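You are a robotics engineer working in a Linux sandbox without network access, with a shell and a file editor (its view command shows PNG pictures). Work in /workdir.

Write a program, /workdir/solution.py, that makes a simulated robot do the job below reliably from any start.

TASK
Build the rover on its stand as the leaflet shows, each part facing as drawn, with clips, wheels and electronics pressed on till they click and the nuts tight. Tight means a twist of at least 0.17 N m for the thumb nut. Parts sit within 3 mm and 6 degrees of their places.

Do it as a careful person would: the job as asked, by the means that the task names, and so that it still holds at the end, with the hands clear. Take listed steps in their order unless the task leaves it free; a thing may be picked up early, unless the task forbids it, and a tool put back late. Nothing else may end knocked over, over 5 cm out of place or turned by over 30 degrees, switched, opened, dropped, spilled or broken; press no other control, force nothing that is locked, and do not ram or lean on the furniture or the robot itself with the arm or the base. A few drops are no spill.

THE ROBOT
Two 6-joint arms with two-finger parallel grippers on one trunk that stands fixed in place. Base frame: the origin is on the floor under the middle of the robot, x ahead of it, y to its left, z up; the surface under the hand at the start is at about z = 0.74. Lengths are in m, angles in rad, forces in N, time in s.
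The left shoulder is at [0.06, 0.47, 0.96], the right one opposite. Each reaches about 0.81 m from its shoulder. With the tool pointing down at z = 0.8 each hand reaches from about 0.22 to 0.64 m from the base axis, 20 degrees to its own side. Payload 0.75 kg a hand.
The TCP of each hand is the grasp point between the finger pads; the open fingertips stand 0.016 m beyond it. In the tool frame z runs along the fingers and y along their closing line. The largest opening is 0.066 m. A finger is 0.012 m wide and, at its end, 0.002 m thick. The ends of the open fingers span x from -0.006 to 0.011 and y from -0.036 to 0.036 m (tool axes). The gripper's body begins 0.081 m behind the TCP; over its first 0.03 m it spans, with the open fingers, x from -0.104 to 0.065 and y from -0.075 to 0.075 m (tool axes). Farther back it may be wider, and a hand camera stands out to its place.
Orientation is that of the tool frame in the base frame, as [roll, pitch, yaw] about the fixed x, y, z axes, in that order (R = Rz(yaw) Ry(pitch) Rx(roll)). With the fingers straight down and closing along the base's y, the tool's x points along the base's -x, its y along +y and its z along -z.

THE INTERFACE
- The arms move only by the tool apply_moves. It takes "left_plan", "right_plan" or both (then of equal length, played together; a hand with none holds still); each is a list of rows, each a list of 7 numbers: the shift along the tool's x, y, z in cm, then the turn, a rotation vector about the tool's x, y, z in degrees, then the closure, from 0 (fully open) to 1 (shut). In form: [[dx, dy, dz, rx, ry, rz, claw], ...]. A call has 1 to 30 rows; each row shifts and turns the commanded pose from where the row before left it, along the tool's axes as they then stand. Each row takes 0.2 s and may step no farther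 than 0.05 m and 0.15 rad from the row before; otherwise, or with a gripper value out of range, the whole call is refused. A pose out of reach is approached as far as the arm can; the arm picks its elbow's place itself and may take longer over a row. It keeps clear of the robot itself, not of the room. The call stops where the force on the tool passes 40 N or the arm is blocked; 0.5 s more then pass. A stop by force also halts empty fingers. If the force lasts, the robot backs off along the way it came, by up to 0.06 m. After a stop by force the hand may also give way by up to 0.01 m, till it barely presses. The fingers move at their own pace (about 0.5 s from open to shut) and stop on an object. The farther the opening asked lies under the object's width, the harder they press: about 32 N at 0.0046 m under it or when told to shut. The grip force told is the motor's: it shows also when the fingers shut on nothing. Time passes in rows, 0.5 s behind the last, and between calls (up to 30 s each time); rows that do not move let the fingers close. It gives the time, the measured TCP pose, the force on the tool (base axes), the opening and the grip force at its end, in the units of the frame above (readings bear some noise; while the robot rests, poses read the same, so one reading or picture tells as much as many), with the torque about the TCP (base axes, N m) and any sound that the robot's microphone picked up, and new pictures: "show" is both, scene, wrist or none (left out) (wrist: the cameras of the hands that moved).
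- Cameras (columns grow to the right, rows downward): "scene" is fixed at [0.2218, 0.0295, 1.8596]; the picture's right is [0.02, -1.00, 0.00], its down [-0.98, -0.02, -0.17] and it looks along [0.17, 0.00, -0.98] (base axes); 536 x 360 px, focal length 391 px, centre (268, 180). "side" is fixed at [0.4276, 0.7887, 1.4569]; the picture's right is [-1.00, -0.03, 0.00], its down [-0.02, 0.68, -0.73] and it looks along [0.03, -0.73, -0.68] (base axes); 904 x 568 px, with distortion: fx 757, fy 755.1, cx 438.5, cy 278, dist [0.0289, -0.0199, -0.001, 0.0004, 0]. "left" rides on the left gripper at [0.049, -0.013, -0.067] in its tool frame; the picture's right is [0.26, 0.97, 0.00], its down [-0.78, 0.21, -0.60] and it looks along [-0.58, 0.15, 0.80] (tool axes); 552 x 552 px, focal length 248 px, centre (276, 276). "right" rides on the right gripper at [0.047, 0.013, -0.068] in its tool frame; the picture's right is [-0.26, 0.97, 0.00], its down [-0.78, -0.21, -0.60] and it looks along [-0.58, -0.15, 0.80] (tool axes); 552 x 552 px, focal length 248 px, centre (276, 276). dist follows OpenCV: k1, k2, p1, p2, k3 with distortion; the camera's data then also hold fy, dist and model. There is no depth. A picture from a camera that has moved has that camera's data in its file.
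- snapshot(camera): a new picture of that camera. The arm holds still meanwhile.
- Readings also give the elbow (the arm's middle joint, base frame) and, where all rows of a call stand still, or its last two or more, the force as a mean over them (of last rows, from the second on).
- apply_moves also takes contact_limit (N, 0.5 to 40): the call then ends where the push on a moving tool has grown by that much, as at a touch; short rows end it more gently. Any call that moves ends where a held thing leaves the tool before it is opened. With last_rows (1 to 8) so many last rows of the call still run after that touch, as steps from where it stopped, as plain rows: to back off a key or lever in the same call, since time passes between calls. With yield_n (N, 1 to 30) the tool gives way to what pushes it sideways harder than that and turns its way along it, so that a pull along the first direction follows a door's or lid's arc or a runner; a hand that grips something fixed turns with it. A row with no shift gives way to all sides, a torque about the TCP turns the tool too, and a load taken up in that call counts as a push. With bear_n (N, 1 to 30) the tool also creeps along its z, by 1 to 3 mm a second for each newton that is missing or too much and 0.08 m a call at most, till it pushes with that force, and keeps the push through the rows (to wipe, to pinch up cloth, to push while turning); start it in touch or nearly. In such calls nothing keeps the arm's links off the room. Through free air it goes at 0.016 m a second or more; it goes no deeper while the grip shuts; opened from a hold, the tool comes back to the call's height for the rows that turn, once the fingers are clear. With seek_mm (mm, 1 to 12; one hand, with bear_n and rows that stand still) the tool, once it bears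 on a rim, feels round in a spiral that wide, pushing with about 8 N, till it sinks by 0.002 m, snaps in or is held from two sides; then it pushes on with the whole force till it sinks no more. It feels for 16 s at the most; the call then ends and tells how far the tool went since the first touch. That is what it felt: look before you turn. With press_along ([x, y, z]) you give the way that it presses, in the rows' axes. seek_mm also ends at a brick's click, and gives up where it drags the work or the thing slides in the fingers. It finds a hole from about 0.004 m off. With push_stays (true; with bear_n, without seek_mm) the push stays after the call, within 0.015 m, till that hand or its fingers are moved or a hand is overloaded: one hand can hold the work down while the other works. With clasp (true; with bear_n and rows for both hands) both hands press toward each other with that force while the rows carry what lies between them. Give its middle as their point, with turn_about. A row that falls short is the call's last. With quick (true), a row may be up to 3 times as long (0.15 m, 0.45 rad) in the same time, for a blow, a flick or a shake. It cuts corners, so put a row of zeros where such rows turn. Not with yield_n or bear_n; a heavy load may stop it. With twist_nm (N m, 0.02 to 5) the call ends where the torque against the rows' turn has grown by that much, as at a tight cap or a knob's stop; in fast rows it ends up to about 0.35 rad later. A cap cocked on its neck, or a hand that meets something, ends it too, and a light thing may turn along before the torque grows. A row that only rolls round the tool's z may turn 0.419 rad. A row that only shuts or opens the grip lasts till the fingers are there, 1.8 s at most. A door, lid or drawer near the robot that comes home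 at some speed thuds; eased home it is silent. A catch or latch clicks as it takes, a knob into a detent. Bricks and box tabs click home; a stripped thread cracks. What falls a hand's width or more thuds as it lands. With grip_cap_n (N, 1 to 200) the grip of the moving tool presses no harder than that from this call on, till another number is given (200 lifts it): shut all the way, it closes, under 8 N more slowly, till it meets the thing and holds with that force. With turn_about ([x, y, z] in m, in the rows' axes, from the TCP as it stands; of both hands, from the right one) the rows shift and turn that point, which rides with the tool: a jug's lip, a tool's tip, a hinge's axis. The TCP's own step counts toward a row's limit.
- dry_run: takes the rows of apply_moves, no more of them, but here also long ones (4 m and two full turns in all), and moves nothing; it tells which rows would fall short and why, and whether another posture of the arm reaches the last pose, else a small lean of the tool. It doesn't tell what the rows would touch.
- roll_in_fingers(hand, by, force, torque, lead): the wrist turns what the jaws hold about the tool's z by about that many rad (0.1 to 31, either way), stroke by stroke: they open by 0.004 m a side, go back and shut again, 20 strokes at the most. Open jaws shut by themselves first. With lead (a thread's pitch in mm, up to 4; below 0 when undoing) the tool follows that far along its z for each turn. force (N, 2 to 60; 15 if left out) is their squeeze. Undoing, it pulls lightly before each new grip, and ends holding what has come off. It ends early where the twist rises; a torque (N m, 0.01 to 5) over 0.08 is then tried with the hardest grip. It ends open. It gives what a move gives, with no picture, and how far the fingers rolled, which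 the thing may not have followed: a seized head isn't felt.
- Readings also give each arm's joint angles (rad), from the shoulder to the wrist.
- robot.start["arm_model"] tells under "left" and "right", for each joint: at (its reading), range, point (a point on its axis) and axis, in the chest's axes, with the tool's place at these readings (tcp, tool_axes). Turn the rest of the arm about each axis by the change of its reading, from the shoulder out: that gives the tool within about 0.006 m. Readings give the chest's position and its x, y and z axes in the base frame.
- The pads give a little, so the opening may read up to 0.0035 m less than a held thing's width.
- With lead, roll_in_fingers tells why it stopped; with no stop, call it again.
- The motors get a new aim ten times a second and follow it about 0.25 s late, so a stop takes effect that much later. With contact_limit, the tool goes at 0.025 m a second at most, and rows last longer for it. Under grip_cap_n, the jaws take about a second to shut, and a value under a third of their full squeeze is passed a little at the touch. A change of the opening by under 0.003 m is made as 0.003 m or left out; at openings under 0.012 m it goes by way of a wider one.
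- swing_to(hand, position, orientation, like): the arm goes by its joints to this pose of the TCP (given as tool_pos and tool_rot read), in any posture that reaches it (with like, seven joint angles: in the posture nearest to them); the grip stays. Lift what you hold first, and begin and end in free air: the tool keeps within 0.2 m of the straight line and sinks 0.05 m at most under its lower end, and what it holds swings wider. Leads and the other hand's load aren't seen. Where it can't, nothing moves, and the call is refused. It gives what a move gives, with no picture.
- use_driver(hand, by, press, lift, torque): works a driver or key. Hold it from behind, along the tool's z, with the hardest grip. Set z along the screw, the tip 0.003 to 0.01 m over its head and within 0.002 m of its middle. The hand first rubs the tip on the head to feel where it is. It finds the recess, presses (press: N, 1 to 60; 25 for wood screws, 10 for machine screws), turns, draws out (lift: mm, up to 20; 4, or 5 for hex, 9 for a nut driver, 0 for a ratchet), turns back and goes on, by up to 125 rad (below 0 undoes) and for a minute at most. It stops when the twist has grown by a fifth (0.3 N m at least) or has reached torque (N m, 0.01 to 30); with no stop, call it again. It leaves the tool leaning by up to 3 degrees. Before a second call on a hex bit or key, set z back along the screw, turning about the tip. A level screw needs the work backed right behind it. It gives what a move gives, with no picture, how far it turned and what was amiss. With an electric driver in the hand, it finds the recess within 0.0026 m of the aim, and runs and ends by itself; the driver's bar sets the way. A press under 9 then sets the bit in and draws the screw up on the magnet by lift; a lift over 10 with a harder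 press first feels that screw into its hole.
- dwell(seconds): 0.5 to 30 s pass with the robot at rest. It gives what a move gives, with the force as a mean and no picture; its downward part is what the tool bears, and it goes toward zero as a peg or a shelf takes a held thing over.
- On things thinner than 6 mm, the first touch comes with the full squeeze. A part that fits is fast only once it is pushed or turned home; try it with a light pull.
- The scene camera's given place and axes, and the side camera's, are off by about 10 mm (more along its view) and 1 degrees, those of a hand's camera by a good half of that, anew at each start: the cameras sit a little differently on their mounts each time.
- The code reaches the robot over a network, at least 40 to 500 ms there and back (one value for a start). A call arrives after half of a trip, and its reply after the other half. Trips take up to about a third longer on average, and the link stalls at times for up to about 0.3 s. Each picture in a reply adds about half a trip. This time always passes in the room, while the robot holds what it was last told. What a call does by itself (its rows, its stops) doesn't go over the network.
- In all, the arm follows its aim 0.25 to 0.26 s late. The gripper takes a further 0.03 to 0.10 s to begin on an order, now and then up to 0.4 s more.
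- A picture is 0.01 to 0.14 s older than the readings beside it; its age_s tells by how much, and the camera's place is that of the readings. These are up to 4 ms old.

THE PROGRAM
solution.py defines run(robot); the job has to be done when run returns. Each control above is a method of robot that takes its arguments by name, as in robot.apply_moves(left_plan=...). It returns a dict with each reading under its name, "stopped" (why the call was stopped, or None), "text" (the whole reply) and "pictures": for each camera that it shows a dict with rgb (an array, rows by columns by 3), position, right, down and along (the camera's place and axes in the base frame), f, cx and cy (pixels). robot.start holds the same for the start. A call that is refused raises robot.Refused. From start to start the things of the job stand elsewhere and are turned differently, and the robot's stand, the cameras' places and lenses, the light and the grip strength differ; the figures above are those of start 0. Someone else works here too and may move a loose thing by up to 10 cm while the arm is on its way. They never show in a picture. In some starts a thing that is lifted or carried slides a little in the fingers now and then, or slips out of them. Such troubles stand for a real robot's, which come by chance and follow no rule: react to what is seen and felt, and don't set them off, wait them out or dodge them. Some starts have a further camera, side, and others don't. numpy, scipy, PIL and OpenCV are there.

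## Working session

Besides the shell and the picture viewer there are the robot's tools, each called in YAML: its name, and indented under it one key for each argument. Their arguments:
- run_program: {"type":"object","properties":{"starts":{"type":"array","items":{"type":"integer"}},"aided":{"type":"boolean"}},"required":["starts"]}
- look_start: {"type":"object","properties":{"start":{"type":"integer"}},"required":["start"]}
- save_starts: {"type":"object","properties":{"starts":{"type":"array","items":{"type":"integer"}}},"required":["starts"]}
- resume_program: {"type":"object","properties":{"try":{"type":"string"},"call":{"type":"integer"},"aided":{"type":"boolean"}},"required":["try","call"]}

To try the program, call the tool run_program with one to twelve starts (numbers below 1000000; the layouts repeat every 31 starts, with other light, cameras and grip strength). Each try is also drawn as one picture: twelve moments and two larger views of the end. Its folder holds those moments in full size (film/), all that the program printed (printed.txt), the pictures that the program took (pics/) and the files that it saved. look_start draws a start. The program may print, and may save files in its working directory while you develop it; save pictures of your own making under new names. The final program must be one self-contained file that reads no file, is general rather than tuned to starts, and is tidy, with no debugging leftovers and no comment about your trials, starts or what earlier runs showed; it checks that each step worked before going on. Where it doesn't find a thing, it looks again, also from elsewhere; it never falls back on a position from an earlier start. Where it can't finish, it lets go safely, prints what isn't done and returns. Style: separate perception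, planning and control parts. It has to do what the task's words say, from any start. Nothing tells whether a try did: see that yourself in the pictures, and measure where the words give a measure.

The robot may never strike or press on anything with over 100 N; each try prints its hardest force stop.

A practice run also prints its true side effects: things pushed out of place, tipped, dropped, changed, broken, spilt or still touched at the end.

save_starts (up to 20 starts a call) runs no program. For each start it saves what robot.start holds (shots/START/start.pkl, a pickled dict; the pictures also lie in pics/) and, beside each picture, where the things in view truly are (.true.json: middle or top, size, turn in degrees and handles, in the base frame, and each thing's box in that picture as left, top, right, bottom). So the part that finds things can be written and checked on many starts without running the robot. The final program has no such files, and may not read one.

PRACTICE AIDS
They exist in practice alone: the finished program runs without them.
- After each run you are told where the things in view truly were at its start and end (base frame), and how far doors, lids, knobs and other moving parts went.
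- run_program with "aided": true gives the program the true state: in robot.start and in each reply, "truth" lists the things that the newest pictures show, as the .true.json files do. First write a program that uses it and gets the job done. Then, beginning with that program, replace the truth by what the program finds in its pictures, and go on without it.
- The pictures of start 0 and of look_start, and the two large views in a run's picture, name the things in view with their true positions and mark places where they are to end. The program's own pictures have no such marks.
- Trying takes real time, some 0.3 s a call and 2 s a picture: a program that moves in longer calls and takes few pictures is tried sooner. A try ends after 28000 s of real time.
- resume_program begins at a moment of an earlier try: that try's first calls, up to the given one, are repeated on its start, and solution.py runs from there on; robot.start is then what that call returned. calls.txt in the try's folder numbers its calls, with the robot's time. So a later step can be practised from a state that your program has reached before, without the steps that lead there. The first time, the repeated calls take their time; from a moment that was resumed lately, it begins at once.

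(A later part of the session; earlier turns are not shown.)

```bash
cd /workdir; cat src/i_handling.py
```

```text
class Fitting:
    """A held part on its way into a seat."""

    def __init__(self, visit, host):
        self.arm, self.load, self.seat, self.host = visit.arm, visit.arm.held, visit.stop.seat, host
        self.within = inv(host.T) @ self.load.kind.nearest(host.T @ self.seat.T, visit.T @ self.load.T)
        self.way = host.T[:3, :3] @ self.seat.way
        self.tips, self.planned = apply(inv(self.within) @ self.seat.T, self.seat.tips), visit.T

    def tip(self):
        """The middle of the points that touch first, in the tool's frame."""
        return apply(self.load.T, self.tips.mean(0))

    def aim(self, short, aside=0, turn=0.0):
        """The tool's pose with the part so far short of home, shifted aside and turned about its way."""
        home = self.host.T @ self.within
        return pose(aside - self.way * short) @ spin(turn * self.way, apply(home, self.tips.mean(0))) @ home @ inv(self.load.T)

    def onward(self, start, distance):
        """The tool's pose, turned as at a start, with the tips so much farther along their way than they are now."""
        return pose(apply(self.arm.tool(), self.tip()) + self.way * distance - apply(start, self.tip())) @ start

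    def push(self, force):
        return force * self.host.T[:3, :3] @ (self.seat.way + self.seat.lean)

    def strayed(self):
        """Whether the part has shifted so much in the fingers that the hand would leave its planned way."""
        miss = gap(self.planned @ pose(PAD), self.aim(0) @ pose(PAD))
        return norm(miss[:3]) > 9 or norm(miss[3:]) > 12 * DEG

    def misses(self):
        return apply(self.host.T @ self.within, self.tips) - apply(self.arm.tool() @ self.load.T, self.tips)

    def short(self):
        """How far the hindmost tip is from home."""
        return (self.misses() @ self.way).max()

    def aside(self):
        miss = self.misses().mean(0)
        return self.way * (self.way @ miss) - miss


class Handler(Station):
    """Takes parts up and puts them down or into their seats."""

    def pinpoint(self, picture, part):
        """Makes sure that a part is where the map has it, or finds it close by."""
        poses = [spin(angle * DEG * EZ, part.middle()) @ part.T for angle in (0, -12, 12)]
        others = [other for other in self.world.parts if other is not part]
        results = []
        for T in [part.T] + [T for _, T in match_poses(picture, part.shape, poses, 12, others)[:2]]:
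            trial = Part(part.kind, T)
            fit = Fit([(picture, trial)], [Finder.tie(trial)], others).run(6, 400)
            results.append((fit.quality(trial)[0] + 0.05 * (T is part.T), trial.T))
        quality, T = max(results, key=lambda entry: entry[0])
        shift = np.abs(apply(T, part.shape.corners) - apply(part.kind.nearest(part.T, T), part.shape.corners)).max()
        note("pinpoint", part.kind.name, round(quality, 2), round(shift, 1))  #D
        if quality < 0.35:
            part.absences = 9
            raise Trouble(f"the {part.kind.name} is not where it was")
        if shift > 2.5:
            self.world.moved(part, T)

    def close_on(self, visit, part, narrowest, widest):
        """Brings the open fingers around a part and shuts them. They have to stop between two openings."""
        arm, grip = visit.arm, inv(part.T) @ visit.T
        arm.set_opening(visit.grasp.opening)
        self.go(arm, straight(arm.chain, visit.T, 40 * EZ)[-1], still=2, show="wrist")
        picture = arm.picture()
        self.pinpoint(picture, part)
        self.world.observe(picture, part, True)
        note_look(self, arm, picture, part)  #D
        arm.close_in(part.T @ grip, PAD, -EZ, [16], show="wrist")
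        self.look(arm, part)
        arm.reach_in(part.T @ grip, [10, 4, 0])
        arm.set_opening(0, show="wrist")
        if not narrowest < arm.opening < widest:
            arm.failures.append(arm.tool())
            arm.set_opening(visit.grasp.opening)
            arm.glide(pose(visit.stop.out) @ arm.tool())
            part.absences = 9
            raise Trouble(f"the {part.kind.name} is not properly between the fingers")

    def lift(self, visit, part, grip):
        """Makes a pinched part the hand's load and raises it, after drawing it out from under the rover if need be."""
        arm = visit.arm
        self.world.remove(part)
        arm.held = Load(part.kind, inv(arm.tool()) @ part.T, grip, arm.opening + 1)
        arm.held.refused = visit.grasp.cost >= CARRY_ONLY
        arm.held.settle(arm.picture(), self.world.parts)
        rover = Room([other.solid() for other in self.world.parts if other.seat or other.kind is STAND])
        if part.seat is None and Router(arm.chain, arm.bodies()[1:], rover).headroom(arm.tool(), 0 * EZ) < 3:
            arm.glide(pose(self.router(arm).sidestep(arm.tool())) @ arm.tool())
        arm.glide(pose(1.2 * visit.stop.out) @ arm.tool(), show="wrist")
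        self.look(arm)

    def take(self, visit, part):
        grasp = visit.grasp
        square = inv(part.T) @ part.kind.nearest(part.T, visit.T @ inv(grasp.T)) @ grasp.T
        widest = max(width for _, axis, width, _ in part.kind.pinches if abs(axis @ grasp.T[:3, 1]) > 0.9 and width < grasp.opening)
        self.close_on(visit, part, grasp.width - 5.5, widest + 2.5)
        self.lift(visit, part, square)

    def fetch(self, visit, part):
        """Catches a part however it lies, and lays it down where the hands get at it well."""
        grip = inv(part.T) @ visit.T
        self.close_on(visit, part, 2.5, OPENING)
        self.lift(visit, part, grip)
        self.unload(visit.arm)

    def let_go(self, arm, opening, seat=None, levels=None):
        """Opens the fingers and lifts the hand. Returns the part that it leaves."""
        arm.relax()
        part = Part(arm.held.kind, arm.tool() @ arm.held.T, seat, levels)
        arm.set_opening(opening)
        arm.held = None
        self.world.parts.append(part)
        arm.glide(pose(35 * EZ) @ arm.tool(), show="wrist")
        return part

    def park(self, visit):
        arm = visit.arm
        goal = arm.held.kind.nearest(visit.stop.T, visit.T @ arm.held.T)
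        self.go(arm, straight(arm.chain, goal @ inv(arm.held.T), 18 * EZ)[-1], still=2, show="wrist")
        self.look(arm)
        arm.close_in(goal @ inv(arm.held.T), PAD, -EZ, [6])
        arm.glide(pose(-2 * EZ) @ goal @ inv(arm.held.T))
        part = self.let_go(arm, visit.grasp.opening)
        part.T = part.kind.settled(part.T)
        picture = arm.picture()
        self.pinpoint(picture, part)
        self.world.observe(picture, part, True)
        note_look(self, arm, picture, part)  #D

    def rehearse(self, visit):
        """Looks at a host with the empty hand, from where a large load will hide it."""
        arm, seat = visit.arm, visit.stop.seat
        arm.set_opening(visit.grasp.opening)
        self.go(arm, straight(arm.chain, visit.T, (seat.depth + 8) * EZ)[-1], still=2, show="wrist")
        self.look(arm, self.world.of(seat.host)[0], True)

    def unload(self, arm):
        """Lays a load down as it hangs in the fingers, and looks how it came to lie."""
        T = plan_unloading(self.world, arm)
        if T is None:
            raise Trouble(f"there is no room to lay the {arm.held.kind.name} down")
        self.go(arm, arm.chain.solve(pose(20 * EZ) @ T))
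        arm.close_in(T, PAD, -EZ, [10, 4, 0])
        part = self.let_go(arm, arm.opening + 12)
        self.world.remove(part)
        self.search_around(part.middle())

    def gauge(self, fitting):
        """Looks how far the held part is from home. One that tips the rover by a shallow seat's rim has not got in at all."""
        picture = self.look(fitting.arm, fitting.host)[0]
        if fitting.seat.kind in (BATTERY, MOTOR) and self.world.tipped(picture):
            return fitting.seat.depth
        return fitting.short()

    def enter(self, fitting, aside, turn):
        """Nears a seat and feels whether the held part goes in."""
        arm, depth, rim, way = fitting.arm, fitting.seat.depth, fitting.seat.rim, fitting.way
        arm.close_in(fitting.aim(depth, aside, turn), fitting.tip(), way, [11, 7], show="wrist")
        self.look(arm, fitting.host)
        self.check_pose(fitting)
        arm.close_in(fitting.aim(depth, aside, turn), fitting.tip(), way, [4.5, 2])
        note("before", fitting.misses().mean(0), gap(arm.tool(), fitting.aim(depth))[3:] / DEG)  #D
        if fitting.seat.fix == "squeeze":
            arm.glide(fitting.aim(rim - 3, aside, turn), step=1.5, push=fitting.push(1.5), show="wrist")
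        else:
            arm.glide(fitting.aim(rim - 7, aside, turn), step=2.5, show="wrist")
        short = self.gauge(fitting)
        note("probe", aside, round(turn / DEG, 1), fitting.misses().mean(0), fitting.misses() @ way, arm.force)  #D
        return short < rim - (1.2 if fitting.seat.fix == "squeeze" else 2.3)

    @staticmethod
    def check_pose(fitting):
        if fitting.strayed():
            raise Trouble(f"the {fitting.seat.kind.name} has shifted in the fingers")

    def slide(self, fitting):
        """Moves a part that has entered its seat on, as far as it goes without force. Returns whether that is home.

        A wheel goes by short steps and a light push, as a long step that is held up would tip the rover.
        """
        arm, seat, start = fitting.arm, fitting.seat, fitting.aim(0)
        end = seat.slack - 2 if seat.fix == "screw" else 1.5 if seat.fix == "squeeze" else 0
        stride, push = (3, fitting.push(1.5)) if seat.fix == "squeeze" else (12, None)
        short, before = fitting.short(), np.inf
        while end + 1 < short < before - stride / 6 and norm(fitting.aside()) < 4.5 and not arm.clicked():
            arm.glide(fitting.onward(start, min(stride, short - end + 3)), step=stride / 4, push=push, show="wrist")
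            short, before = self.gauge(fitting), short
            note("advance", fitting.misses().mean(0), fitting.misses() @ fitting.way, arm.force)  #D
        return short < seat.slack

    def press(self, fitting):
        """Pushes harder and harder till the part clicks or something gives way."""
        arm, seat = fitting.arm, fitting.seat
        arm.aim, rest, start = arm.reading, arm.posture(), apply(arm.tool(), PAD)
        for force in (6, 9, 12, 16, 20, 25):
            if arm.clicked() or norm(apply(arm.tool(), PAD) - start) > seat.slack + 2:
                break
            arm.follow([rest], 2, push=fitting.push(force))
            note("push", force, arm.force, apply(arm.tool(), PAD) - start)  #D

    def back_out(self, fitting):
        """Draws the held part straight out of its seat."""
        arm = fitting.arm
        arm.glide(pose(fitting.way * min(fitting.short() - fitting.seat.depth - 16, 0)) @ arm.tool(), show="wrist")

    def insert(self, fitting):
        """Brings a held part home in its seat, trying places around the likeliest one."""
        arm, seat, presses = fitting.arm, fitting.seat, 0
        for aside, turn in search_pattern(fitting.way, norm(np.ptp(fitting.tips, axis=0)), 1.5 if seat.kind is WHEEL else 0.9):
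            if self.enter(fitting, aside, turn) and self.slide(fitting):
                if seat.fix != "click":
                    return
                self.press(fitting)
                presses += 1
            if seat.fix in ("click", "squeeze") and arm.clicked():
                return
            if presses == 2:
                break
            self.back_out(fitting)
            self.look(arm, fitting.host, True)
        arm.held.refused = True
        arm.failures.append(fitting.planned)
        raise Trouble(f"the {seat.kind.name} does not go home in its seat")

    def misfit(self, part, pictures):
        """How well pictures show a part near its seat, its pose, and how far off that is as a share of what is allowed."""
        host, others = self.world.of(part.seat.host)[0], [other for other in self.world.parts if other is not part]
        home, results = part.kind.nearest(host.T @ part.seat.T, part.T), []
        for T, reach, favour in ((home, 3, 0.05), (part.T, 8, 0)):
            trial = Part(part.kind, T)
            fit = Fit([(picture, trial) for picture in pictures], [Tie(trial, reach / 2, reach * 0.6 * DEG)], others).run(reach, 400)
            results.append((fit.quality(trial)[0] + favour, trial.T))
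        quality, T = max(results, key=lambda entry: entry[0])
        miss = gap(home, part.kind.nearest(T, home))
        note("misfit", part.kind.name, len(pictures), round(quality, 2), miss * [1, 1, 1, 57, 57, 57])  #D
        return quality, T, max(norm(miss[:3]) / 3, norm(miss[3:]) / (6 * DEG))

    def confirm(self, arm, part, caught):
        """Makes sure that a part that was let go sits in its seat; in doubt it looks from two more sides.

        caught: whether it was heard or felt to take hold, so that only clear pictures can tell otherwise.
        """
        host = self.world.of(part.seat.host)[0]
        pictures = [self.look(arm, host, True)[0]]
        quality, T, share = self.misfit(part, pictures)
        if quality < 0.42 or share > 0.7:
            outward = unit((part.middle() - arm.chain.shoulder) * [1, 1, 0])
            for side in SIDES:
                picture = self.view(arm, part.middle(), 140, unit(0.5 * outward + 0.6 * side * np.cross(EZ, outward) - EZ))
                if picture:
                    self.world.observe(picture, host, True)
                    note_look(self, arm, picture, host)  #D
                    pictures.append(picture)
            quality, T, share = self.misfit(part, pictures)
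        if quality < (0.15 if caught else 0.33):
            self.world.remove(part)
            self.search_around(part.middle())
            raise Trouble(f"the {part.kind.name} is not in its seat")
        if share > (1.6 if caught else 1) and quality > 0.33:
            part.levels = [T]
            self.world.moved(part, T)
            raise Trouble(f"the {part.kind.name} sits askew")

    def mount(self, visit):
        arm, seat, host = visit.arm, visit.stop.seat, self.world.of(visit.stop.seat.host)[0]
        fitting, arm.sounds = Fitting(visit, host), ""
        self.check_pose(fitting)
        self.go(arm, straight(arm.chain, fitting.aim(seat.depth + 12), 10 * EZ)[-1], still=2, show="wrist")
        self.look(arm, host, True)
        self.check_pose(fitting)
        try:
            self.insert(fitting)
        except Trouble:
            if arm.gripping() and not arm.clicked():
                arm.relax()
                self.back_out(fitting)
                raise
        note("seated", fitting.misses().mean(0))  #D
        part = self.let_go(arm, visit.grasp.opening, seat, [host.T @ seat.T])
        if seat.fix in ("screw", "squeeze"):
            self.look(arm, host, True)
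        else:
            self.confirm(arm, part, arm.clicked())
            part.fast = seat.fix == "drop" or arm.clicked()

    def overhang(self, arm, wheel):
        """How much farther than usual a wheel, which may droop, stands out on its shaft."""
        host, others = self.world.of(CHASSIS)[0], [other for other in self.world.parts if other is not wheel]
        picture, results = self.look(arm, host)[0], []
        home = host.T @ wheel.seat.T
        for out, droop in ((2, 0), (6, 0), (10, 0), (6, 16), (10, 12), (10, 24)):
            trial = Part(WHEEL, home @ pose(out * EX, rot(droop * DEG * EY)))
            fit = Fit([(picture, trial)], [Tie(trial, 3, 6 * DEG)], others).run(8, 400)
            results.append((fit.quality(trial)[0], apply(inv(home) @ trial.T, WHEEL.body.corners)[:, 0].max() - 17))
        quality, overhang = max(results)
        note("overhang", round(quality, 2), round(overhang, 1))  #D
        if quality < 0.35:
            self.confirm(arm, wheel, False)
            raise Trouble("the wheel is hard to make out")
        return max(overhang, 0)

    def squeeze(self, wheel):
        """Presses a wheel home by pinching it together with its motor, which leaves the rover at rest."""
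        host = self.world.of(wheel.seat.host)[0]
        home = Part(WHEEL, host.T @ wheel.seat.T)
        visits = plan_pinch(self.arms, home, self.world.obstacles(), WHEEL_AND_MOTOR)[1]
        if not visits:
            raise Trouble("no hand can press the wheel on")
        arm, grip = visits[0].arm, inv(host.T) @ visits[0].T
        arm.set_opening(OPENING)
        self.go(arm, straight(arm.chain, host.T @ grip, 45 * EZ)[-1], still=2, show="wrist")
        outward = pose(self.overhang(arm, wheel) * home.T[:3, 0])
        arm.close_in(outward @ host.T @ grip, PAD, -EZ, [40, 28, 17], show="wrist")
        self.look(arm, host)
        arm.reach_in(host.T @ grip, [16, 10, 4, 0])
        note("at squeeze", apply(host.T @ grip, PAD) - apply(arm.tool(), PAD), arm.hand, round(angle_between(grip[:3, 2], -EZ) / DEG))  #D
        arm.sounds = ""
        arm.set_opening(0)
        note("squeezed", apply(host.T @ grip, PAD) - apply(arm.tool(), PAD), arm.opening)  #D
        clicked, flush = arm.clicked(), 47 < arm.opening < 50
        arm.set_opening(OPENING)
        arm.glide(pose(45 * EZ) @ arm.tool(), show="wrist")
        self.confirm(arm, wheel, clicked)
        if not clicked and not flush:
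            raise Trouble("the wheel does not click")
        wheel.fast = True

    def regrip(self, arm, nut, height, path):
        """Takes the open fingers along a path over a nut on its post, and shuts them on it at the end."""
        arm.glide(*(pose((height + 11) * EZ) @ nut.T @ tool for tool in path), step=5, turn=0.15, show="wrist")
        self.look(arm, nut)
        arm.reach_in(pose(height * EZ) @ nut.T @ path[-1], [8, 5, 2.5, 0] if arm.lost else [4, 0])
        arm.set_opening(0)
        if abs(arm.opening - 22.6) > 2.5:
            raise Trouble("the thumb nut is not properly between the fingers")

    def screw(self, nut):
        """Turns a nut down its post till the twist rises, tightens it, and feels once more that it holds."""
        arm, stroke = plan_stroke(self.world, self.arms, nut)
        if arm is None:
            raise Trouble("no hand can turn the thumb nut")
        arm.set_opening(32)
        self.go(arm, straight(arm.chain, nut.T @ stroke[0], 25 * EZ)[-1], still=2, show="wrist")
        self.look(arm, nut, True)
        arm.close_in(nut.T @ stroke[0], PAD, -EZ, [19])
        stage, at = 0, 0
        while stage < 3:
            if nut.turned > 1.6 * THREAD_TURN:
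                raise Trouble("the thumb nut does not get tight")
            height = max(THREAD_TURN - nut.turned, 0) * THREAD_LEAD + (nut.levels[0] - nut.T)[2, 3] - 0.5
            self.regrip(arm, nut, height, stroke[at::-1])
            poses = pose((height - 1) * EZ) @ nut.T @ stroke[1:]
            stalled = arm.wind(poses[:5], TIGHT_TWIST) if stage == 1 else arm.wind(poses, SEATED_TWIST)
            at = int(np.argmin([norm(gap(nut.T @ tool, arm.tool())[3:]) for tool in stroke]))
            nut.turned += at * STROKE_STEP
            stage = stage + 1 if stage == 1 or stalled and nut.turned > 0.8 * THREAD_TURN else 0
            note("turn", round(nut.turned, 1), stalled, stage, at, apply(pose(height * EZ) @ nut.T @ stroke[at], PAD) - apply(arm.tool(), PAD), round(arm.opening, 1), [(t['yaw'], t['centre'][2]) for t in arm.reply.get('truth', []) if 'nut' in t['name'] and norm(t['centre'][:2] - nut.T[:2, 3] / 1000) < 0.02])  #D
            arm.set_opening(32)
        arm.glide(pose(30 * EZ) @ arm.tool(), show="wrist")
        self.look(arm, nut)
        self.confirm(arm, nut, True)
        nut.fast = True
```

```bash
cd /workdir; cat src/j_build.py src/h_job.py
```

```text
class Builder(Handler):
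    """Works through the leaflet."""

    def __init__(self, robot):
        super().__init__(robot)
        self.seats = [seat for step in assembly_steps() for seat in step]
        self.clearings, self.searches, self.prepared, self.retired = collections.Counter(), 0, False, False

    def host_pose(self, kind):
        """Where a host is, or where it will be."""
        seated = [part for part in self.world.of(kind) if not part.loose()]
        seat = next((seat for seat in self.seats if seat.kind is kind), None)
        return seated[0].T if seated else self.host_pose(seat.host) @ seat.T

    def goals(self, seats):
        return [Stop(self.host_pose(seat.host), seat) for seat in seats]

    def filled(self, seat):
        return any(part.seat is seat and part.fast for part in self.world.parts)

    def open_seats(self, kind):
        return [seat for seat in self.seats if seat.kind is kind and not self.filled(seat)]

    def holder(self):
        return next((arm for arm in self.arms if arm.held), None)

    def put_aside(self, part, keep_out=(), depth=0):
        """Moves a part to a free place from which it can later go to its seat."""
        goals = self.goals(self.open_seats(part.kind))
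        _, visits = plan_transfers(self.world, self.arms, part, goals, aside=True, keep_out=keep_out)
        if not visits:
            self.rescue(part, depth)
            raise Trouble(f"there was no way to put the {part.kind.name} aside")
        if self.make_way(part, visits[:2], keep_out, depth + 1):
            self.take(visits[0], part)
            self.park(visits[1])

    def rescue(self, part, depth=0):
        """Looks closely at a part for which there is no plan; if it is still there, fetches it to a better place."""
        self.search_around(part.middle(), part)
        for found in self.world.of(part.kind):
            if found.loose() and norm(found.middle() - part.middle()) < 10:
                visits = plan_fetch(self.world, self.arms, found)
                if visits and self.make_way(found, visits, (), depth + 1):
                    self.fetch(visits[0], found)

    def make_way(self, part, visits, keep_out=(), depth=0):
        """True if nothing is in the way of the visits; otherwise it puts one thing aside."""
        blockers = [blocker for visit in visits for blocker in visit.blockers if blocker is not part]
        if blockers and depth > 2:
            raise Trouble("too many things are in the way")
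        if blockers:
            self.put_aside(blockers[0], [*keep_out, *(thing for visit in visits for thing in visit.space(part.kind))], depth)
        return not blockers

    def endangered(self, part):
        """Whether a loose part lies where the rover is to be, or where it will be out of the hands' reach in its turn."""
        kinds, stand = [seat.kind for seat in self.seats], self.world.of(STAND)[0]
        earlier = self.seats[:kinds.index(part.kind)]
        if not earlier or norm(part.middle() - stand.middle()) > 260:
            return False
        if clearance(part.solid(), Thing(rover_shadow(len(earlier) >= kinds.index(WHEEL)), stand.T)) < 8:
            return True
        fixed = [thing for thing in self.world.obstacles() if thing.part is None or not thing.part.loose()]
        rover = [Thing(seat.kind.body, self.host_pose(seat.host) @ seat.T) for seat in earlier if not self.filled(seat)]
        return plan_pinch(self.arms, part, fixed + rover)[0] >= plan_pinch(self.arms, part, fixed)[0] + 4

    def clear_stand(self):
        """True if no loose part is endangered by the rover; otherwise it puts one aside, in four tries at most."""
        for part in self.world.parts:
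            if part.loose() and self.clearings[part] < 4:
                self.clearings[part] += 1
                if self.endangered(part):
                    self.put_aside(part)
                    return False
                self.clearings[part] = 4
        return True

    def search_rover(self, kind):
        """Looks whether a missing part has fallen into a seat or lies on the rover."""
        hosts = [part for part in self.world.of(CHASSIS) + self.world.of(DECK) if part.fast]
        if kind not in self.missing() or not hosts:
            return
        top, pictures = hosts[-1], []
        for arm, y in itertools.product(self.arms, (-35, 35)):
            outward = unit((top.middle() - arm.chain.shoulder) * [1, 1, 0])
            pictures.append(self.view(arm, apply(top.T, (0, y, 15)), 200, unit(0.3 * outward - EZ), y / 50))
        finder = Finder(self.world, [picture for picture in pictures if picture])
        finder.tighten()
        for seat in self.open_seats(kind):
            if seat.host is top.kind or seat.kind is NUT and top.kind is DECK:
                self.find_seated(seat, finder.pictures)
        if kind in self.missing():
            finder.find(kind, 1, top.T[2, 3] - TABLE_Z + np.array([0, 10, 21]))

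    def search_dropped(self, kind, spot):
        """Looks for a part that has left the fingers over a place."""
        if norm((spot - self.world.of(STAND)[0].middle())[:2]) < 140:
            self.search_rover(kind)
        if kind in self.missing():
            self.search_around(spot)

    def find_seated(self, seat, pictures):
        """Enters a part that pictures show in a seat. One that sits there well and needs no more counts as fast."""
        part = Part(seat.kind, self.host_pose(seat.host) @ seat.T, seat)
        quality, part.T, share = self.misfit(part, pictures)
        if quality > 0.33 and share < 2 and not any(other.seat is seat for other in self.world.parts):
            part.levels, part.fast = [part.T], seat.fix == "drop" and quality > 0.42 and share < 0.7
            self.world.parts.append(part)

    def choose(self, seat):
        """The part that is easiest to bring to a seat, and the visits for that. One that sits there amiss comes first."""
        best, goals = (np.inf, [], None), self.goals([seat])
        for part in sorted(self.candidates(seat), key=lambda part: part.middle()[1] * np.sign(seat.T[0, 3])):
            if best[0] > 2 * Transfers.TRANSFER:
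                best = min(best, (*plan_transfers(self.world, self.arms, part, goals), part), key=lambda entry: entry[0])
        if not best[1]:
            for part in self.candidates(seat):
                self.rescue(part)
            raise Trouble(f"no {seat.kind.name} could be brought to its seat")
        return best[2], best[1]

    def candidates(self, seat):
        parts = self.world.of(seat.kind)
        return [part for part in parts if part.seat is seat] or [part for part in parts if part.loose()]

    def put(self, visit):
        if visit.stop.seat:
            self.mount(visit)
        else:
            self.park(visit)

    def go_on_with(self, arm, seat):
        """Finds a new way for a part that is still in a hand."""
        load, due = arm.held, arm.held.kind is seat.kind
        goals = self.goals([seat] if due else self.open_seats(load.kind))
        visits = []
        if not load.absences and not arm.slipped():
            visits = plan_transfers(self.world, self.arms, load, goals, arm, load.refused or not due)[1]
        if visits and not visits[0].blockers:
            self.put(visits[0])
        else:
            self.unload(arm)

    def advance(self, seat):
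        """Makes one transfer toward filling a seat."""
        if self.holder():
            return self.go_on_with(self.holder(), seat)
        self.update_map()
        if not self.candidates(seat):
            self.search_rover(seat.kind)
            self.take_stock([seat.kind])
            if not self.candidates(seat):
                raise Trouble(f"no {seat.kind.name} is to be found")
            return
        for part in self.world.parts:
            if part.seat is seat and seat.fix in ("screw", "squeeze"):
                return self.screw(part) if seat.fix == "screw" else self.squeeze(part)
        if self.clear_stand():
            part, visits = self.choose(seat)
            if self.make_way(part, visits):
                if visits[1].stop.seat and part.kind in (CHASSIS, DECK) and part.loose():
                    self.rehearse(visits[1])
                self.take(visits[0], part)
                self.put(visits[1])

    def recover(self):
        """Gets the empty hands clear after a trouble, and looks for a part that has left the fingers."""
        for arm in self.arms:
            if arm.lost:
                arm.relax()
            if arm.held:
                arm.set_opening(0)
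            dropped = arm.held and not arm.gripping() and arm.held.kind
            if dropped:
                arm.held = None
            if arm.held is None and arm.closure == 1:
                arm.set_opening(arm.opening + 10)
                arm.glide(pose(30 * EZ) @ arm.tool())
                arm.set_opening(max(arm.opening, 35))
            if dropped:
                self.search_dropped(dropped, apply(arm.tool(), PAD))

    def persist(self, step, done, patience):
        """Repeats a step till it has done its work, recovering from so many troubles. Returns whether it has."""
        troubled = False
        for _ in range(patience + 20):
            if done() or patience < 0:
                break
            try:
                if troubled:
                    self.recover()
                troubled = False
                step()
            except (Trouble, self.robot.Refused) as trouble:
                print(f"Trouble: {trouble}")
                note("TROUBLE", trouble)  #D
                troubled, patience = True, patience - 1
            if not troubled: checkpoint(self)  #D
        return done()

    def fill(self, seat):
        return self.persist(lambda: self.advance(seat), lambda: self.filled(seat), 8)

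    def prepare(self):
        """Calibrates the arms and maps the table. A nut may lie hidden under the deck till that is taken away."""
        if not self.world.sightings:
            self.searches += 1
            self.get_bearings(self.searches % 2 == 0)
        self.take_stock([*KIT, PEG_PLATE, SOCKET_BLOCK], (0, 1))
        self.take_stock(set(KIT) - {NUT}, (2,))
        self.prepared = True

    def retire(self):
        """Lays down what a hand still holds, and takes both hands away from the table."""
        self.recover()
        if self.holder():
            self.unload(self.holder())
        for arm in self.arms:
            self.go(arm, arm.home)
        self.retired = True

    def work(self):
        """Builds the rover as far as it can, and tells what is not done."""
        if self.persist(self.prepare, lambda: self.prepared, 3):
            all(self.fill(seat) for seat in self.seats)
        self.persist(self.retire, lambda: self.retired, 2)
        undone = [seat.kind.name for seat in self.seats if not self.filled(seat)]
        print("Not done: " + ", ".join(undone) if undone else "The rover is built.")


def run(robot):
    Builder(robot).work()


# ======================================================================================
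# The job
# ======================================================================================

class Station:
    """Both arms and their map: looking and getting about."""

    MOST_SURVEYS = 15

    def __init__(self, robot):
        self.robot = robot
        self.arms = [Arm(robot, hand) for hand in HANDS]
        self.world, self.surveys = World([arm.calibration for arm in self.arms]), 0

    def router(self, arm):
        return Router(arm.chain, arm.bodies(), Room(self.world.obstacles()))

    def go(self, arm, q, **options):
        """Takes an arm to a posture by a free way, after sending the other one home. A hemmed-in hand steps aside first."""
        for other in self.arms:
            if other is not arm and np.abs(other.posture() - other.home).max() > 0.2 and q is not arm.home:
                self.go(other, other.home)
        router = self.router(arm)
        legs = router.route(arm.posture(), q)
        if legs is None and router.headroom(arm.tool(), 0 * EZ) < 3:
            arm.glide(pose(router.sidestep(arm.tool())) @ arm.tool())
            legs = router.route(arm.posture(), q)
        if legs is None:
            raise Trouble("no free way")
        if not arm.travel(legs, **options):
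            raise Trouble("the arm was stopped on its way")

    def view(self, arm, target, distance, direction=-EZ, roll=None):
        """A picture of a point from about that far and that direction, or None if there is no such place."""
        router, cramped = self.router(arm), arm.closure and not arm.held and distance > 170
        for way in (distance, max(distance, 190)):
            for q in viewpoints(arm.chain, arm.calibration.mount(), target, way, direction, arm.posture(), roll)[:60]:
                if router.margin([q], 25) >= 25:
                    self.go(arm, q, **({} if cramped else {"still": 2, "show": "wrist"}))
                    if cramped:
                        arm.set_opening(OPENING, show="wrist")
                    return arm.picture()
        return None

    def look(self, arm, focus=None, thorough=False):
        """Updates what the hand holds and where the arm is from a new picture. Returns it and the parts' qualities."""
        picture = arm.picture()
        if arm.held:
            arm.held.absences = (arm.held.absences + 1) * (arm.held.follow(picture, self.world.parts) < 0.22)
            if arm.held.absences: note_look(self, arm, picture, focus); note("LOAD UNSEEN")  #D
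            if arm.slipped() or arm.held.absences > 1:
                raise Trouble(f"the {arm.held.kind.name} has slipped")
        qualities = self.world.observe(picture, focus, thorough)
        note_look(self, arm, picture, focus)  #D
        return picture, qualities

    def overview(self, by_hand):
        """Pictures of the whole table, from the fixed cameras or from high up with the hands' ones."""
        if by_hand:
            views = [self.view(arm, np.array([520, 0, TABLE_Z]), 480, unit(0.45 * EX - EZ)) for arm in self.arms]
            return [picture for picture in views if picture]
        for arm in self.arms:
            arm.swing(arm.home)
        cameras = [name for name in ("scene", "side") if name in self.robot.start["pictures"]]
        return [Picture(self.robot.snapshot(camera=name)["pictures"][name]) for name in cameras]

    def get_bearings(self, by_hand):
        """Finds the leaflet and the stand, and calibrates both arms on the stand."""
        pictures = self.overview(by_hand)
        leaflet = self.world.of(LEAFLET)[0] if self.world.of(LEAFLET) else find_leaflet(pictures)
        stand = leaflet and find_stand(pictures, [leaflet])
        if not stand:
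            raise Trouble("the leaflet and the stand are not to be seen")
        note("leaflet", leaflet.T[:3, 3], "stand", stand.T[:3, 3])  #D
        self.world.parts = [leaflet, stand]
        self.world.table = np.vstack([stand.middle(), apply(leaflet.T, [(0, -200, 0), (0, 200, 0)])])
        for arm in self.arms:
            outward = unit((stand.middle() - arm.chain.shoulder) * [1, 1, 0])
            aside = np.cross(EZ, outward)
            views = [(260, 0.3, 0, 0), (230, 0.4, 0.5, 1.3), (230, 0.4, -0.5, -1.3), (230, 1.0, 0, 0), (220, 0.7, 0, 2.6)]
            pictures = [self.view(arm, stand.middle(), distance, unit(out * outward + side * aside - EZ), roll)
                        for distance, out, side, roll in views]
            pictures = [picture for picture in pictures if picture]
            arm.calibration.find_fingers(pictures)
            for picture in pictures:
                picture.screen()
                quality = follow_up(picture, stand, 80, [leaflet])
                note("stand view", round(quality, 2), gap(picture.T, arm.calibration.camera(picture.reading)))  #D
                if quality > 0.4:
                    self.world.register(picture, 2, [stand])
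                    self.world.adjust(5)
            if sum(sighting.calibration is arm.calibration for sighting in self.world.sightings) < 2:
                self.world.sightings = []
                raise Trouble("the stand is not where it seemed to be")

    def survey(self, round_number):
        """Pictures of the whole table; later rounds look from nearer and from other sides, and never from the same places."""
        xs, ys, distance = ((290, 450, 600, 720), (70, 270, 470), 290)
        if round_number:
            xs, ys, distance = ((270, 400, 530, 660), (30 + 40 * round_number, 220, 380, 540), 215)
        pictures, shift = [], rot(2.4 * self.surveys * EZ) @ EX * 45 * (self.surveys > 2)
        self.surveys += 1
        for arm in self.arms[::-1]:
            side = np.sign(arm.chain.shoulder[1])
            for row, y in enumerate(ys):
                for x in xs[::(-1) ** row]:
                    direction = unit([0.35 * bool(round_number), (0, 0.35, -0.35)[round_number] * side, -1])
                    pictures.append(self.view(arm, shift + [x, y * side, TABLE_Z], distance, direction))
        return [picture for picture in pictures if picture]

    def missing(self):
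        """How many parts and holders of each kind are not on the map, the large ones first."""
        counts = {kind: KIT.get(kind, 1) - len(self.world.of(kind)) - sum(arm.holds(kind) for arm in self.arms)
                  for kind in sorted([*KIT, *HOLDERS], key=lambda kind: -kind.shape.radius)}
        return {kind: count for kind, count in counts.items() if count > 0}

    def take_stock(self, needed, rounds=(0, 1, 2)):
        """Looks over the table till all parts of the needed kinds are on the map."""
        for round_number in rounds:
            if not set(needed) & set(self.missing()) or self.surveys >= self.MOST_SURVEYS:
                return
            finder = Finder(self.world, self.survey(round_number))
            finder.tighten(reach=6)
            for kind, count in self.missing().items():
                if finder.find(kind, count) and kind in (CHASSIS, DECK, MOTOR):
                    finder.tighten()
            finder.tighten()

    def nearest_arm(self, point):
        return min(self.arms, key=lambda arm: norm(point - arm.chain.shoulder) + 500 * bool(arm.held))

    def search_around(self, spot, doubted=None):
        """Looks around a place from several sides, and enters what is missing from the map there.

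        A doubted part stays on the map only if two of the pictures show it.
        """
        arm, target = self.nearest_arm(spot), np.array([*spot[:2], TABLE_Z])
        outward = unit((target - arm.chain.shoulder) * [1, 1, 0])
        shifts = [70 * rot(a * DEG * EZ) @ outward for a in (0, 120, 240)]
        pictures = [self.view(arm, target + shift, 225, unit(0.45 * outward - shift / 200 - EZ)) for shift in shifts]
        finder = Finder(self.world, [picture for picture in pictures + [self.view(arm, target, 180)] if picture])
        finder.tighten()
        readings = [sighting.reading for sighting in self.world.sightings if sighting.part is doubted]
        if doubted and sum(picture.reading is reading for picture in finder.pictures for reading in readings) < 2:
            self.world.remove(doubted)
        for kind, count in self.missing().items():
            finder.find(kind, count)
        finder.tighten()

    def check_sides(self, wheel):
        """Looks at a wheel's sides till it is clear which one has the spokes."""
        near, votes = self.nearest_arm(wheel.middle()), 0.0
        sides = sorted((k * wheel.T[:3, 0] * [1, 1, 0] for k in SIDES), key=lambda side: side @ (near.chain.shoulder - wheel.middle()))
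        for arm, side in itertools.product(sorted(self.arms, key=lambda arm: arm is not near), sides):
            picture = abs(votes) < 0.9 and self.view(arm, wheel.middle(), 180, unit(side - EZ))
            if picture and self.world.observe(picture, wheel, True).get(wheel, 0) > 0.4:
                votes += spoked_side(wheel, picture)
        if votes < 0:
            self.world.moved(wheel, wheel.T @ spin(np.pi * EZ))
        wheel.checked = True

    def update_map(self):
        """Finds again the parts that are not fast and that pictures no longer show in their places. Checks loose wheels."""
        for part in list(self.world.parts):
            if part.kind in KIT and not part.fast and part.absences >= 3:
                self.search_around(part.middle(), part)
        for wheel in self.world.of(WHEEL):
            if wheel.loose() and not wheel.checked:
                self.check_sides(wheel)
```

```bash
cd /workdir; cat tmp/lg.sh; ls runs | tail -15; tmp/lg.sh 046:231 1 2000 | grep -n -i -B14 -A3 "does not go home" | cut -c1-200 | head -120
```

```text
#!/bin/bash
# lg.sh RUN[:S] [from] [to] : the log without perception chatter
r=${1%%:*}; s='*'; [[ $1 == *:* ]] && s=${1##*:}
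f=$(ls -d /workdir/runs/$(printf %03d $((10#$r)))_start$s|head -1)/log.txt
grep -avE "\] (observe|load|opening|examine|found|stand view|fingers|spoked)" $f | awk -v a=${2:-0} -v b=${3:-99999} '{n=substr($1,2)+0; if($1!~/^\[[0-9]/ || (n>=a&&n<=b)) print}' | sed -E 's/ [0-9]+s cpu[0-9]+\]/]/; s/  +/ /g' | cut -c1-220
045_start209
045_start210
045_start211
046_start220
046_start221
046_start222
046_start223
046_start224
046_start225
046_start226
046_start227
046_start228
046_start229
046_start230
046_start231
130-[330] tipped 3.4 0.49
131-[330] probe [-0.51 -1.73 0. ] -0.7 [-0.58 1.62 -5.11] [4.92 5.31] [2.08 1.28 7.13]
132-[335] before [ -0.58 2.36 -10.18] [ 0.06 0.07 -0.17]
133-[336] tipped 0.6 0.51
134-[336] probe [ 0.6 -1.7 -0.01] 0.0 [-0.67 1.31 -6.15] [6.06 6.24] [-5.84 -6.24 6. ]
135-[341] before [ -1.99 0.26 -12.8 ] [-0.03 0.24 0.65]
136-[342] tipped 0.7 0.51
137-[342] probe [ 1.48 -1.02 -0.01] 0.7 [-2.6 0.04 -6.26] [5.76 6.8 ] [ 5.13 4.21 10.06]
138-[347] before [ -2.56 -0.97 -13.64] [-0.36 0.05 -0.78]
139-[348] tipped 0.2 0.53
140-[348] probe [ 1.8 0.05 -0.02] -0.7 [ -3.44 -1.8 -10.09] [ 9.83 10.4 ] [ 7.52 5.19 15.51]
141-[353] before [ -1.55 -1.36 -14.84] [-0.15 -0.01 0.01]
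142-[354] tipped 0.2 0.51
143-[354] probe [ 1.43 1.1 -0.01] 0.0 [ -2.9 -2.31 -10.3 ] [10.13 10.52] [-7.84 -8.33 12.4 ]
144:[357] TROUBLE the motor does not go home in its seat
145-[358] plan motor 7.4 | r w19 [272. 10. 751.] tilt 11 | r w19 [272. 10. 751.] tilt 15 | r w19 [448. -90. 795.] tilt 16 
146-[364] pinpoint motor 0.74 0.7
147-[364] checkpoint 3
```

```bash
cd /workdir; tmp/lg.sh 046:231 235 330 | cut -c1-170; grep -c "does not go home" runs/04[2-6]_start*/log.txt | grep -v ":0"
```

```text
[239] before [ 0.25 0.75 -13.13] [ 0.18 -0.16 0.1 ]
[240] tipped 0.3 0.51
[240] probe [ 0. 0. -0.] 0.0 [ -2.14 -2.12 -10.05] [ 9.72 10.41] [ 3.61 2.31 14.14]
[245] before [ 0.28 -0.49 -13.35] [-0.11 -0.19 0.14]
[246] tipped 0.2 0.49
[246] probe [ 0. 0. -0.] 0.0 [ -2.22 -2.05 -10.05] [ 9.85 10.28] [ 1.8 1.59 13.19]
[251] before [ -0.79 -0.3 -13.65] [0. 0.12 1.44]
[252] tipped 5.2 0.5
[252] probe [ 0. 0. -0.] 1.3 [-0.33 1.13 -4.23] [4.16 4.3 ] [1.69 0.59 8.5 ]
[257] before [ -0.64 -0.35 -13.68] [-0.01 0.04 -1.36]
[258] tipped 0.2 0.5
[258] probe [ 0. 0. -0.] -1.3 [-2.09 -1.7 -9.89] [ 9.58 10.23] [ 6.53 5.23 15.1 ]
[263] before [ -0.05 -0.39 -11.33] [0.12 0.07 0.06]
[264] tipped 0.2 0.51
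[264] probe [ 0.25 0.86 -0. ] 0.0 [-1.87 -2.43 -9.98] [ 9.75 10.24] [-4.8 -4.55 13.79]
[269] before [ -0. -0.88 -11.69] [-0.13 0.14 0.6 ]
[270] tipped 0.2 0.48
[270] probe [-0.62 0.65 0.01] 0.7 [-1.15 -2.32 -9.98] [ 9.66 10.31] [-3.66 -3.91 13.48]
[275] before [ 0.15 -0.8 -12.85] [-0.29 0.24 -0.52]
[276] tipped 0.2 0.52
[276] probe [-0.87 -0.21 0.01] -0.7 [ -0.3 -1.5 -10.22] [10. 10.44] [-8.39 -7.67 10.33]
[281] before [ 1.23 1.44 -12.72] [ 0.28 -0.36 0.27]
[282] tipped 0.2 0.51
[282] probe [-0.25 -0.86 0. ] 0.0 [ -2.32 -1.41 -10. ] [ 9.56 10.47] [-1.42 -1.84 11.53]
[287] before [ -0.59 0.85 -11.81] [ 0.18 -0.32 0.74]
[288] tipped 0.6 0.48
[288] probe [ 0.62 -0.65 -0.01] 0.7 [-2.3 -0.16 -6.53] [6.26 6.85] [-0.55 -1.44 8.56]
[293] before [ -1.17 -0.14 -11.97] [-0.05 -0.11 -0.84]
[294] tipped 0.4 0.49
[294] probe [ 0.87 0.21 -0.01] -0.7 [-2.18 -0.46 -6.87] [6.87 6.91] [1.68 0.88 8.15]
[299] before [ 0.44 -1.4 -11.06] [ 0.29 -0.41 0.11]
[300] tipped 0.0 0.52
[300] probe [ 0.51 1.73 -0. ] 0.0 [ -1.96 -3.71 -10.25] [10.24 10.28] [-5.96 -5.58 10.52]
[305] before [ 0.69 -1.94 -13.69] [-0.09 0.03 0.56]
[306] tipped 0.2 0.52
[306] probe [-0.6 1.7 0.01] 0.7 [ -0.14 -3.03 -10.53] [10.43 10.63] [-0.46 -2.11 14.85]
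[311] before [ 0.97 -0.75 -12.94] [-0.09 0.2 -0.68]
[312] tipped 0.2 0.53
[312] probe [-1.48 1.02 0.01] -0.7 [ -0.26 -2.73 -10.46] [10.19 10.73] [ 4.27 2.52 15.14]
[317] before [ 0.95 -0.29 -13.54] [0.05 0.34 0.14]
[318] tipped 0.4 0.52
[318] probe [-1.8 -0.05 0.02] 0.0 [ 1.24 -0.21 -7.83] [7.78 7.85] [ 1.66 0.72 10.58]
[323] before [ 1.32 1.52 -13.02] [ 0.08 -0.09 0.64]
[324] tipped 0.5 0.52
[324] probe [-1.43 -1.1 0.01] 0.7 [ 0.22 0.07 -7.56] [7.58 7.54] [-0.49 -0.71 11.34]
[329] before [ -0.07 1.94 -13.56] [-0.08 0.02 -0.68]
[330] tipped 3.4 0.49
[330] probe [-0.51 -1.73 0. ] -0.7 [-0.58 1.62 -5.11] [4.92 5.31] [2.08 1.28 7.13]
runs/042_start62/log.txt:1
runs/042_start64/log.txt:9
runs/042_start68/log.txt:1
runs/042_start75/log.txt:1
runs/042_start90/log.txt:2
runs/043_start106/log.txt:1
runs/043_start116/log.txt:1
runs/045_start204/log.txt:3
runs/046_start222/log.txt:4
runs/046_start228/log.txt:1
runs/046_start231/log.txt:1
```

```bash
cd /workdir; grep -n "MOTOR" src/b_models.py; sed -n '/^def assembly_steps/,/^def rover_shadow/p' src/b_models.py; sed -n '/^class Seat/,/^def /p' src/b_models.py | head -30
```

```text
211:MOTOR = Kind("motor", motor_pieces(), [("yellow", 400, 4000, 14)], [-EZ, EZ, -EX],
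233:WHEEL_AND_MOTOR = tuple(((-11.5, 0, z), (np.cos(slant), 0, -np.sin(slant)), 55, cost)
236:KIT = {CHASSIS: 1, DECK: 1, WHEEL: 2, BATTERY: 1, MOTOR: 2, BOARD: 1, CLIP: 2, BEACON: 1, SENSOR: 1, NUT: 4, SPACER: 4}
259:        [Seat(MOTOR, CHASSIS, pose((39.05 * k, 26, 11), rot((k - 1) * np.pi / 2 * EY)), 10.7,
def assembly_steps():
    """The leaflet's steps, each a list of seats."""
    return [
        [Seat(CHASSIS, STAND, pose((0, 0, STAND_HEIGHT + PLATE)), 13, [(0, 2.5, -PLATE), (0, 62.5, -PLATE)])],
        [Seat(BATTERY, CHASSIS, pose((0, -37.5, 0)), 8.8, box((-33, 33), (-17, 17), (0,)))],
        [Seat(MOTOR, CHASSIS, pose((39.05 * k, 26, 11), rot((k - 1) * np.pi / 2 * EY)), 10.7,
              [(0, -35, -11 * k), (0, 34.5, -11 * k)], rim=7.8) for k in SIDES],
        [Seat(CLIP, CHASSIS, pose((39.05 * k, 22.45, 17.6)), 22, box((-11, 11), (0,), (-17.6,)), "click", 4,
              lean=-0.3 * k * EX) for k in SIDES],
        [Seat(WHEEL, CHASSIS, pose((67.3 * k, 49.6, 11), rot((k - 1) * np.pi / 2 * EZ)), 11.9, [(-13, 0, 0)],
              "squeeze", 5, -k * EX) for k in SIDES],
        [Seat(SPACER, CHASSIS, pose((*at, 21)), 62.2, [(0, 0, -21)], slack=20) for at in POSTS],
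        [Seat(DECK, CHASSIS, pose((0, 0, 46)), 20.2, [(*at, -PLATE) for at in POSTS])],
        [Seat(NUT, CHASSIS, pose((*at, 46)), 16.2, [(0, 0, 0)], "screw", 6) for at in POSTS],
        [Seat(BOARD, DECK, pose((0, 44.5, 4.8)), 6.1, box((-21, 21), (-28, 28), (0,)), "click", 4)],
        [Seat(BEACON, DECK, pose((0, -37.5, 8.4)), 8, [(0, 0, -8)], "click", 5.5)],
        [Seat(SENSOR, DECK, pose((0, -69.4, 9.8)), 8, box((-6, 6), (0,), (-8,)), "click", 4.5, lean=0.42 * EY)]]


def rover_shadow(wheels):
class Seat:
    """A part's place on the rover.

    host: the kind that carries it; T: its pose in the host's frame; way: the direction in which it goes on.
    depth: how far it goes from the first touch; rim: the same from the last edge that can hold it up.
    tips: its points that touch first.
    fix: how it is made fast: "drop", "click", "squeeze" or "screw"; slack: how far short it may be before that.
    lean: the sideways share of a push that keeps the rover from tipping over the stand's edge.
    """

    def __init__(self, kind, host, T, depth, tips, fix="drop", slack=2.5, way=-EZ, lean=0, rim=None):
        self.kind, self.host, self.T, self.depth, self.way, self.lean = kind, host, T, depth, way, lean
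        self.tips, self.fix, self.slack, self.rim = np.array(tips, float), fix, slack, rim or depth


def assembly_steps():
```

```bash
cd /workdir; tmp/lg.sh 046:231 200 240 | cut -c1-200; tmp/lg.sh 046:231 357 420 | cut -c1-200; python3 tmp/lk.py 046:231 236,237,240,252,372,375 "(0,0,552,552,1,3)"; cat tmp/lk.py | head -30
```

```text
[203] before [ -0.06 -0.62 -12.21] [ 0.14 -0.25 -0.05]
[204] tipped 0.1 0.5
[204] probe [ 0.31 0.85 -0. ] 0.0 [-0.86 -2.16 -7.75] [7.73 7.78] [-7. -8.63 7.25]
[209] before [ 0.72 -0.72 -12.52] [-0.19 -0. 0.72]
[210] tipped 7.2 0.53
[210] probe [-0.58 0.69 0.01] 0.7 [ 0.82 -2.03 -4.77] [5. 4.52] [0.92 0.8 5.9 ]
[215] before [ 0.22 -0.2 -11.58] [-0.23 0.16 -0.68]
[216] SLIP [ 0.23 -0.29 2.7 -0.42 1.54 0.44] 0.37 0.53 65 84
[216] tipped 8.2 0.5
[216] probe [-0.89 -0.16 0.01] -0.7 [ 0.39 -2.23 -4.02] [5.04 2.99] [-4.66 -6.23 5.21]
[221] before [ -0.32 0.93 -10.43] [-0.18 0.02 -0.04]
[222] tipped 0.1 0.49
[222] probe [-0.31 -0.85 0. ] 0.0 [ 0.28 0.8 -3.02] [3.01 3.02] [1. 1.77 2.77]
[223] tipped 0.0 0.5
[223] advance [ 0.36 0.83 -1.06] [1.08 1.03] [-6.86 -9.26 6.12]
[223] seated [ 0.36 0.83 -1.06]
[226] misfit motor 1 0.68 [-0.51 -0.25 1.2 -0.7 2.09 0.14]
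[226] checkpoint 3
[226] plan motor 3.9 | r w19 [267. -37. 752.] tilt 10 | r w19 [448. -90. 795.] tilt 11 
[228] pinpoint motor 0.79 0.6
[232] reached [0.37 2.53 1.16]
[233] settle 0.65 [-0.14 -0.12 -0.28 0.46 0.24 -0.32] pinch at [ 0.91 -0.29 10.04]
[239] before [ 0.25 0.75 -13.13] [ 0.18 -0.16 0.1 ]
[240] tipped 0.3 0.51
[240] probe [ 0. 0. -0.] 0.0 [ -2.14 -2.12 -10.05] [ 9.72 10.41] [ 3.61 2.31 14.14]
[357] TROUBLE the motor does not go home in its seat
[358] plan motor 7.4 | r w19 [272. 10. 751.] tilt 11 | r w19 [272. 10. 751.] tilt 15 | r w19 [448. -90. 795.] tilt 16 
[364] pinpoint motor 0.74 0.7
[364] checkpoint 3
[364] plan motor 4.2 | r w19 [273. 13. 751.] tilt 10 | r w19 [448. -90. 795.] tilt 11 
[366] pinpoint motor 0.73 1.6
[370] reached [ 0.5 0.73 -0.77]
[371] settle 0.61 [-0.16 -0.76 -0.44 0.26 -0.67 0.35] pinch at [ 3.7 -0.16 11.94]
[378] before [ -0.92 0.49 -12.33] [0.18 0.13 0.41]
[379] tipped 0.3 0.42
[379] probe [ 0. 0. -0.] 0.0 [-1.43 -0.31 -7.03] [6.75 7.34] [-4.37 -4.29 6.81]
[384] before [ -1.16 0.16 -13.21] [-0.07 0.09 -0.05]
[385] tipped 0.4 0.47
[385] probe [ 0. 0. -0.] 0.0 [-2.15 -1.03 -6.68] [6.46 6.93] [4.4 3.58 9.91]
[390] before [ -0.52 -0.49 -13.93] [-0.01 0.17 1.3 ]
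[391] tipped 0.4 0.45
[391] probe [ 0. 0. -0.] 1.3 [-0.76 -0.68 -6.78] [6.5 7.08] [ 4.85 4.14 10.57]
[396] before [ -0.41 -0.52 -13.42] [-0.25 0.25 -1.31]
[397] tipped 0.2 0.46
[397] probe [ 0. 0. -0.] -1.3 [ -0.93 -0.92 -10.31] [10.1 10.53] [ 1.02 0.25 14.97]
[402] before [ -0.7 -0.63 -12.58] [-0.05 0. 0.06]
[403] tipped 0.2 0.46
[403] probe [ 0.34 0.83 -0. ] 0.0 [-1.62 -1.07 -6.75] [6.51 7.01] [ 4.93 3.51 10.14]
[408] before [ -0.83 -2.47 -13.49] [-0.43 0.38 0.74]
[409] tipped 0.2 0.47
[409] probe [-0.55 0.71 0.01] 0.7 [ -0.81 -2.62 -10.39] [10.11 10.68] [-10.15 -9.22 11.64]
[414] before [ 0.2 0.04 -12.73] [-0.08 0.31 -0.68]
[415] tipped 0.1 0.46
[415] probe [-0.89 -0.12 0.01] -0.7 [ 0.32 -0.27 -1.86] [1.59 2.12] [1.24 1.52 3.19]
[416] tipped 0.1 0.43
[416] advance [ 0.29 -0.62 -0.58] [0.59 0.57] [-6.72 -6.42 5.33]
[416] seated [ 0.29 -0.62 -0.58]
[419] misfit motor 1 0.6 [-0.32 0.01 0.15 0.27 0.61 -0.02]
[419] checkpoint 4
[419] plan clip 10.5 | l w14 [568. 77. 747.] tilt 15 | l w14 [300. 110. 748.] tilt 15 | l w27 [300. 110. 748.] tilt 45 | l w27 [444. -12. 801.] tilt 44 
[419] plan clip 9.1 | r w27 [ 500. -146. 747.] tilt 20 | r w27 [300. 110. 748.] tilt 20 | l w27 [300. 110. 748.] tilt 45 | l w27 [444. -12. 801.] tilt 44 
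no picture 236
no picture 375
# lk.py RUN CALL[,CALL..] [x0,y0,x1,y1,scale,cols] : pictures of a run with the model's edges
exec(open('/workdir/dev/lib.py').read())
ra=sys.argv[1].split(':');run=glob.glob('/workdir/runs/%03d_start%s'%(int(ra[0]),ra[1] if len(ra)>1 else '*'))[0];calls=[int(c) for c in sys.argv[2].split(',')]
x0,y0,x1,y1,sc,cols=eval(sys.argv[3]) if len(sys.argv)>3 else (0,0,552,552,1,3)
plain=len(sys.argv)>4
tape={t[0]:t for t in read_tape(run+'/tape.pkl')};ims=[]
for c in calls:
    pics=unpack(tape[c][3]).get('pictures')
    if not pics: print('no picture',c);continue
    data=list(pics.values())[0];im=cv2.resize(data['rgb'][y0:y1,x0:x1,::-1],None,fx=sc,fy=sc,interpolation=cv2.INTER_CUBIC)
    f=f'{run}/looks/{c}.pkl'
    if os.path.exists(f) and not plain:
        T,ff,cen,hand,op,mount,things,held=load_state(f);p=Picture(data);p.T=T
        fing=Thing(finger_shape(op),T@inv(mount))
        for k,t in enumerate(things+[fing]):
            o=Outline(p,t,things+[fing])
            for q in (p.project(o.points())+.5-[x0,y0])*sc-.5:
                cv2.circle(im,tuple((q*16).astype(int)),9,(255,0,255) if t is fing else (0,255,255) if held and k==len(things)-1 else (0,255,0),-1,cv2.LINE_AA,4)
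    cv2.putText(im,str(c),(5,20),0,0.7,(0,0,255),2);ims.append(im)
if os.path.exists('/workdir/tmp/a.png'): os.remove('/workdir/tmp/a.png')
while len(ims)%cols and len(ims)>cols: ims.append(0*ims[0])
cv2.imwrite('/workdir/tmp/a.png',np.vstack([np.hstack(ims[k:k+cols]) for k in range(0,len(ims),cols)]))
```

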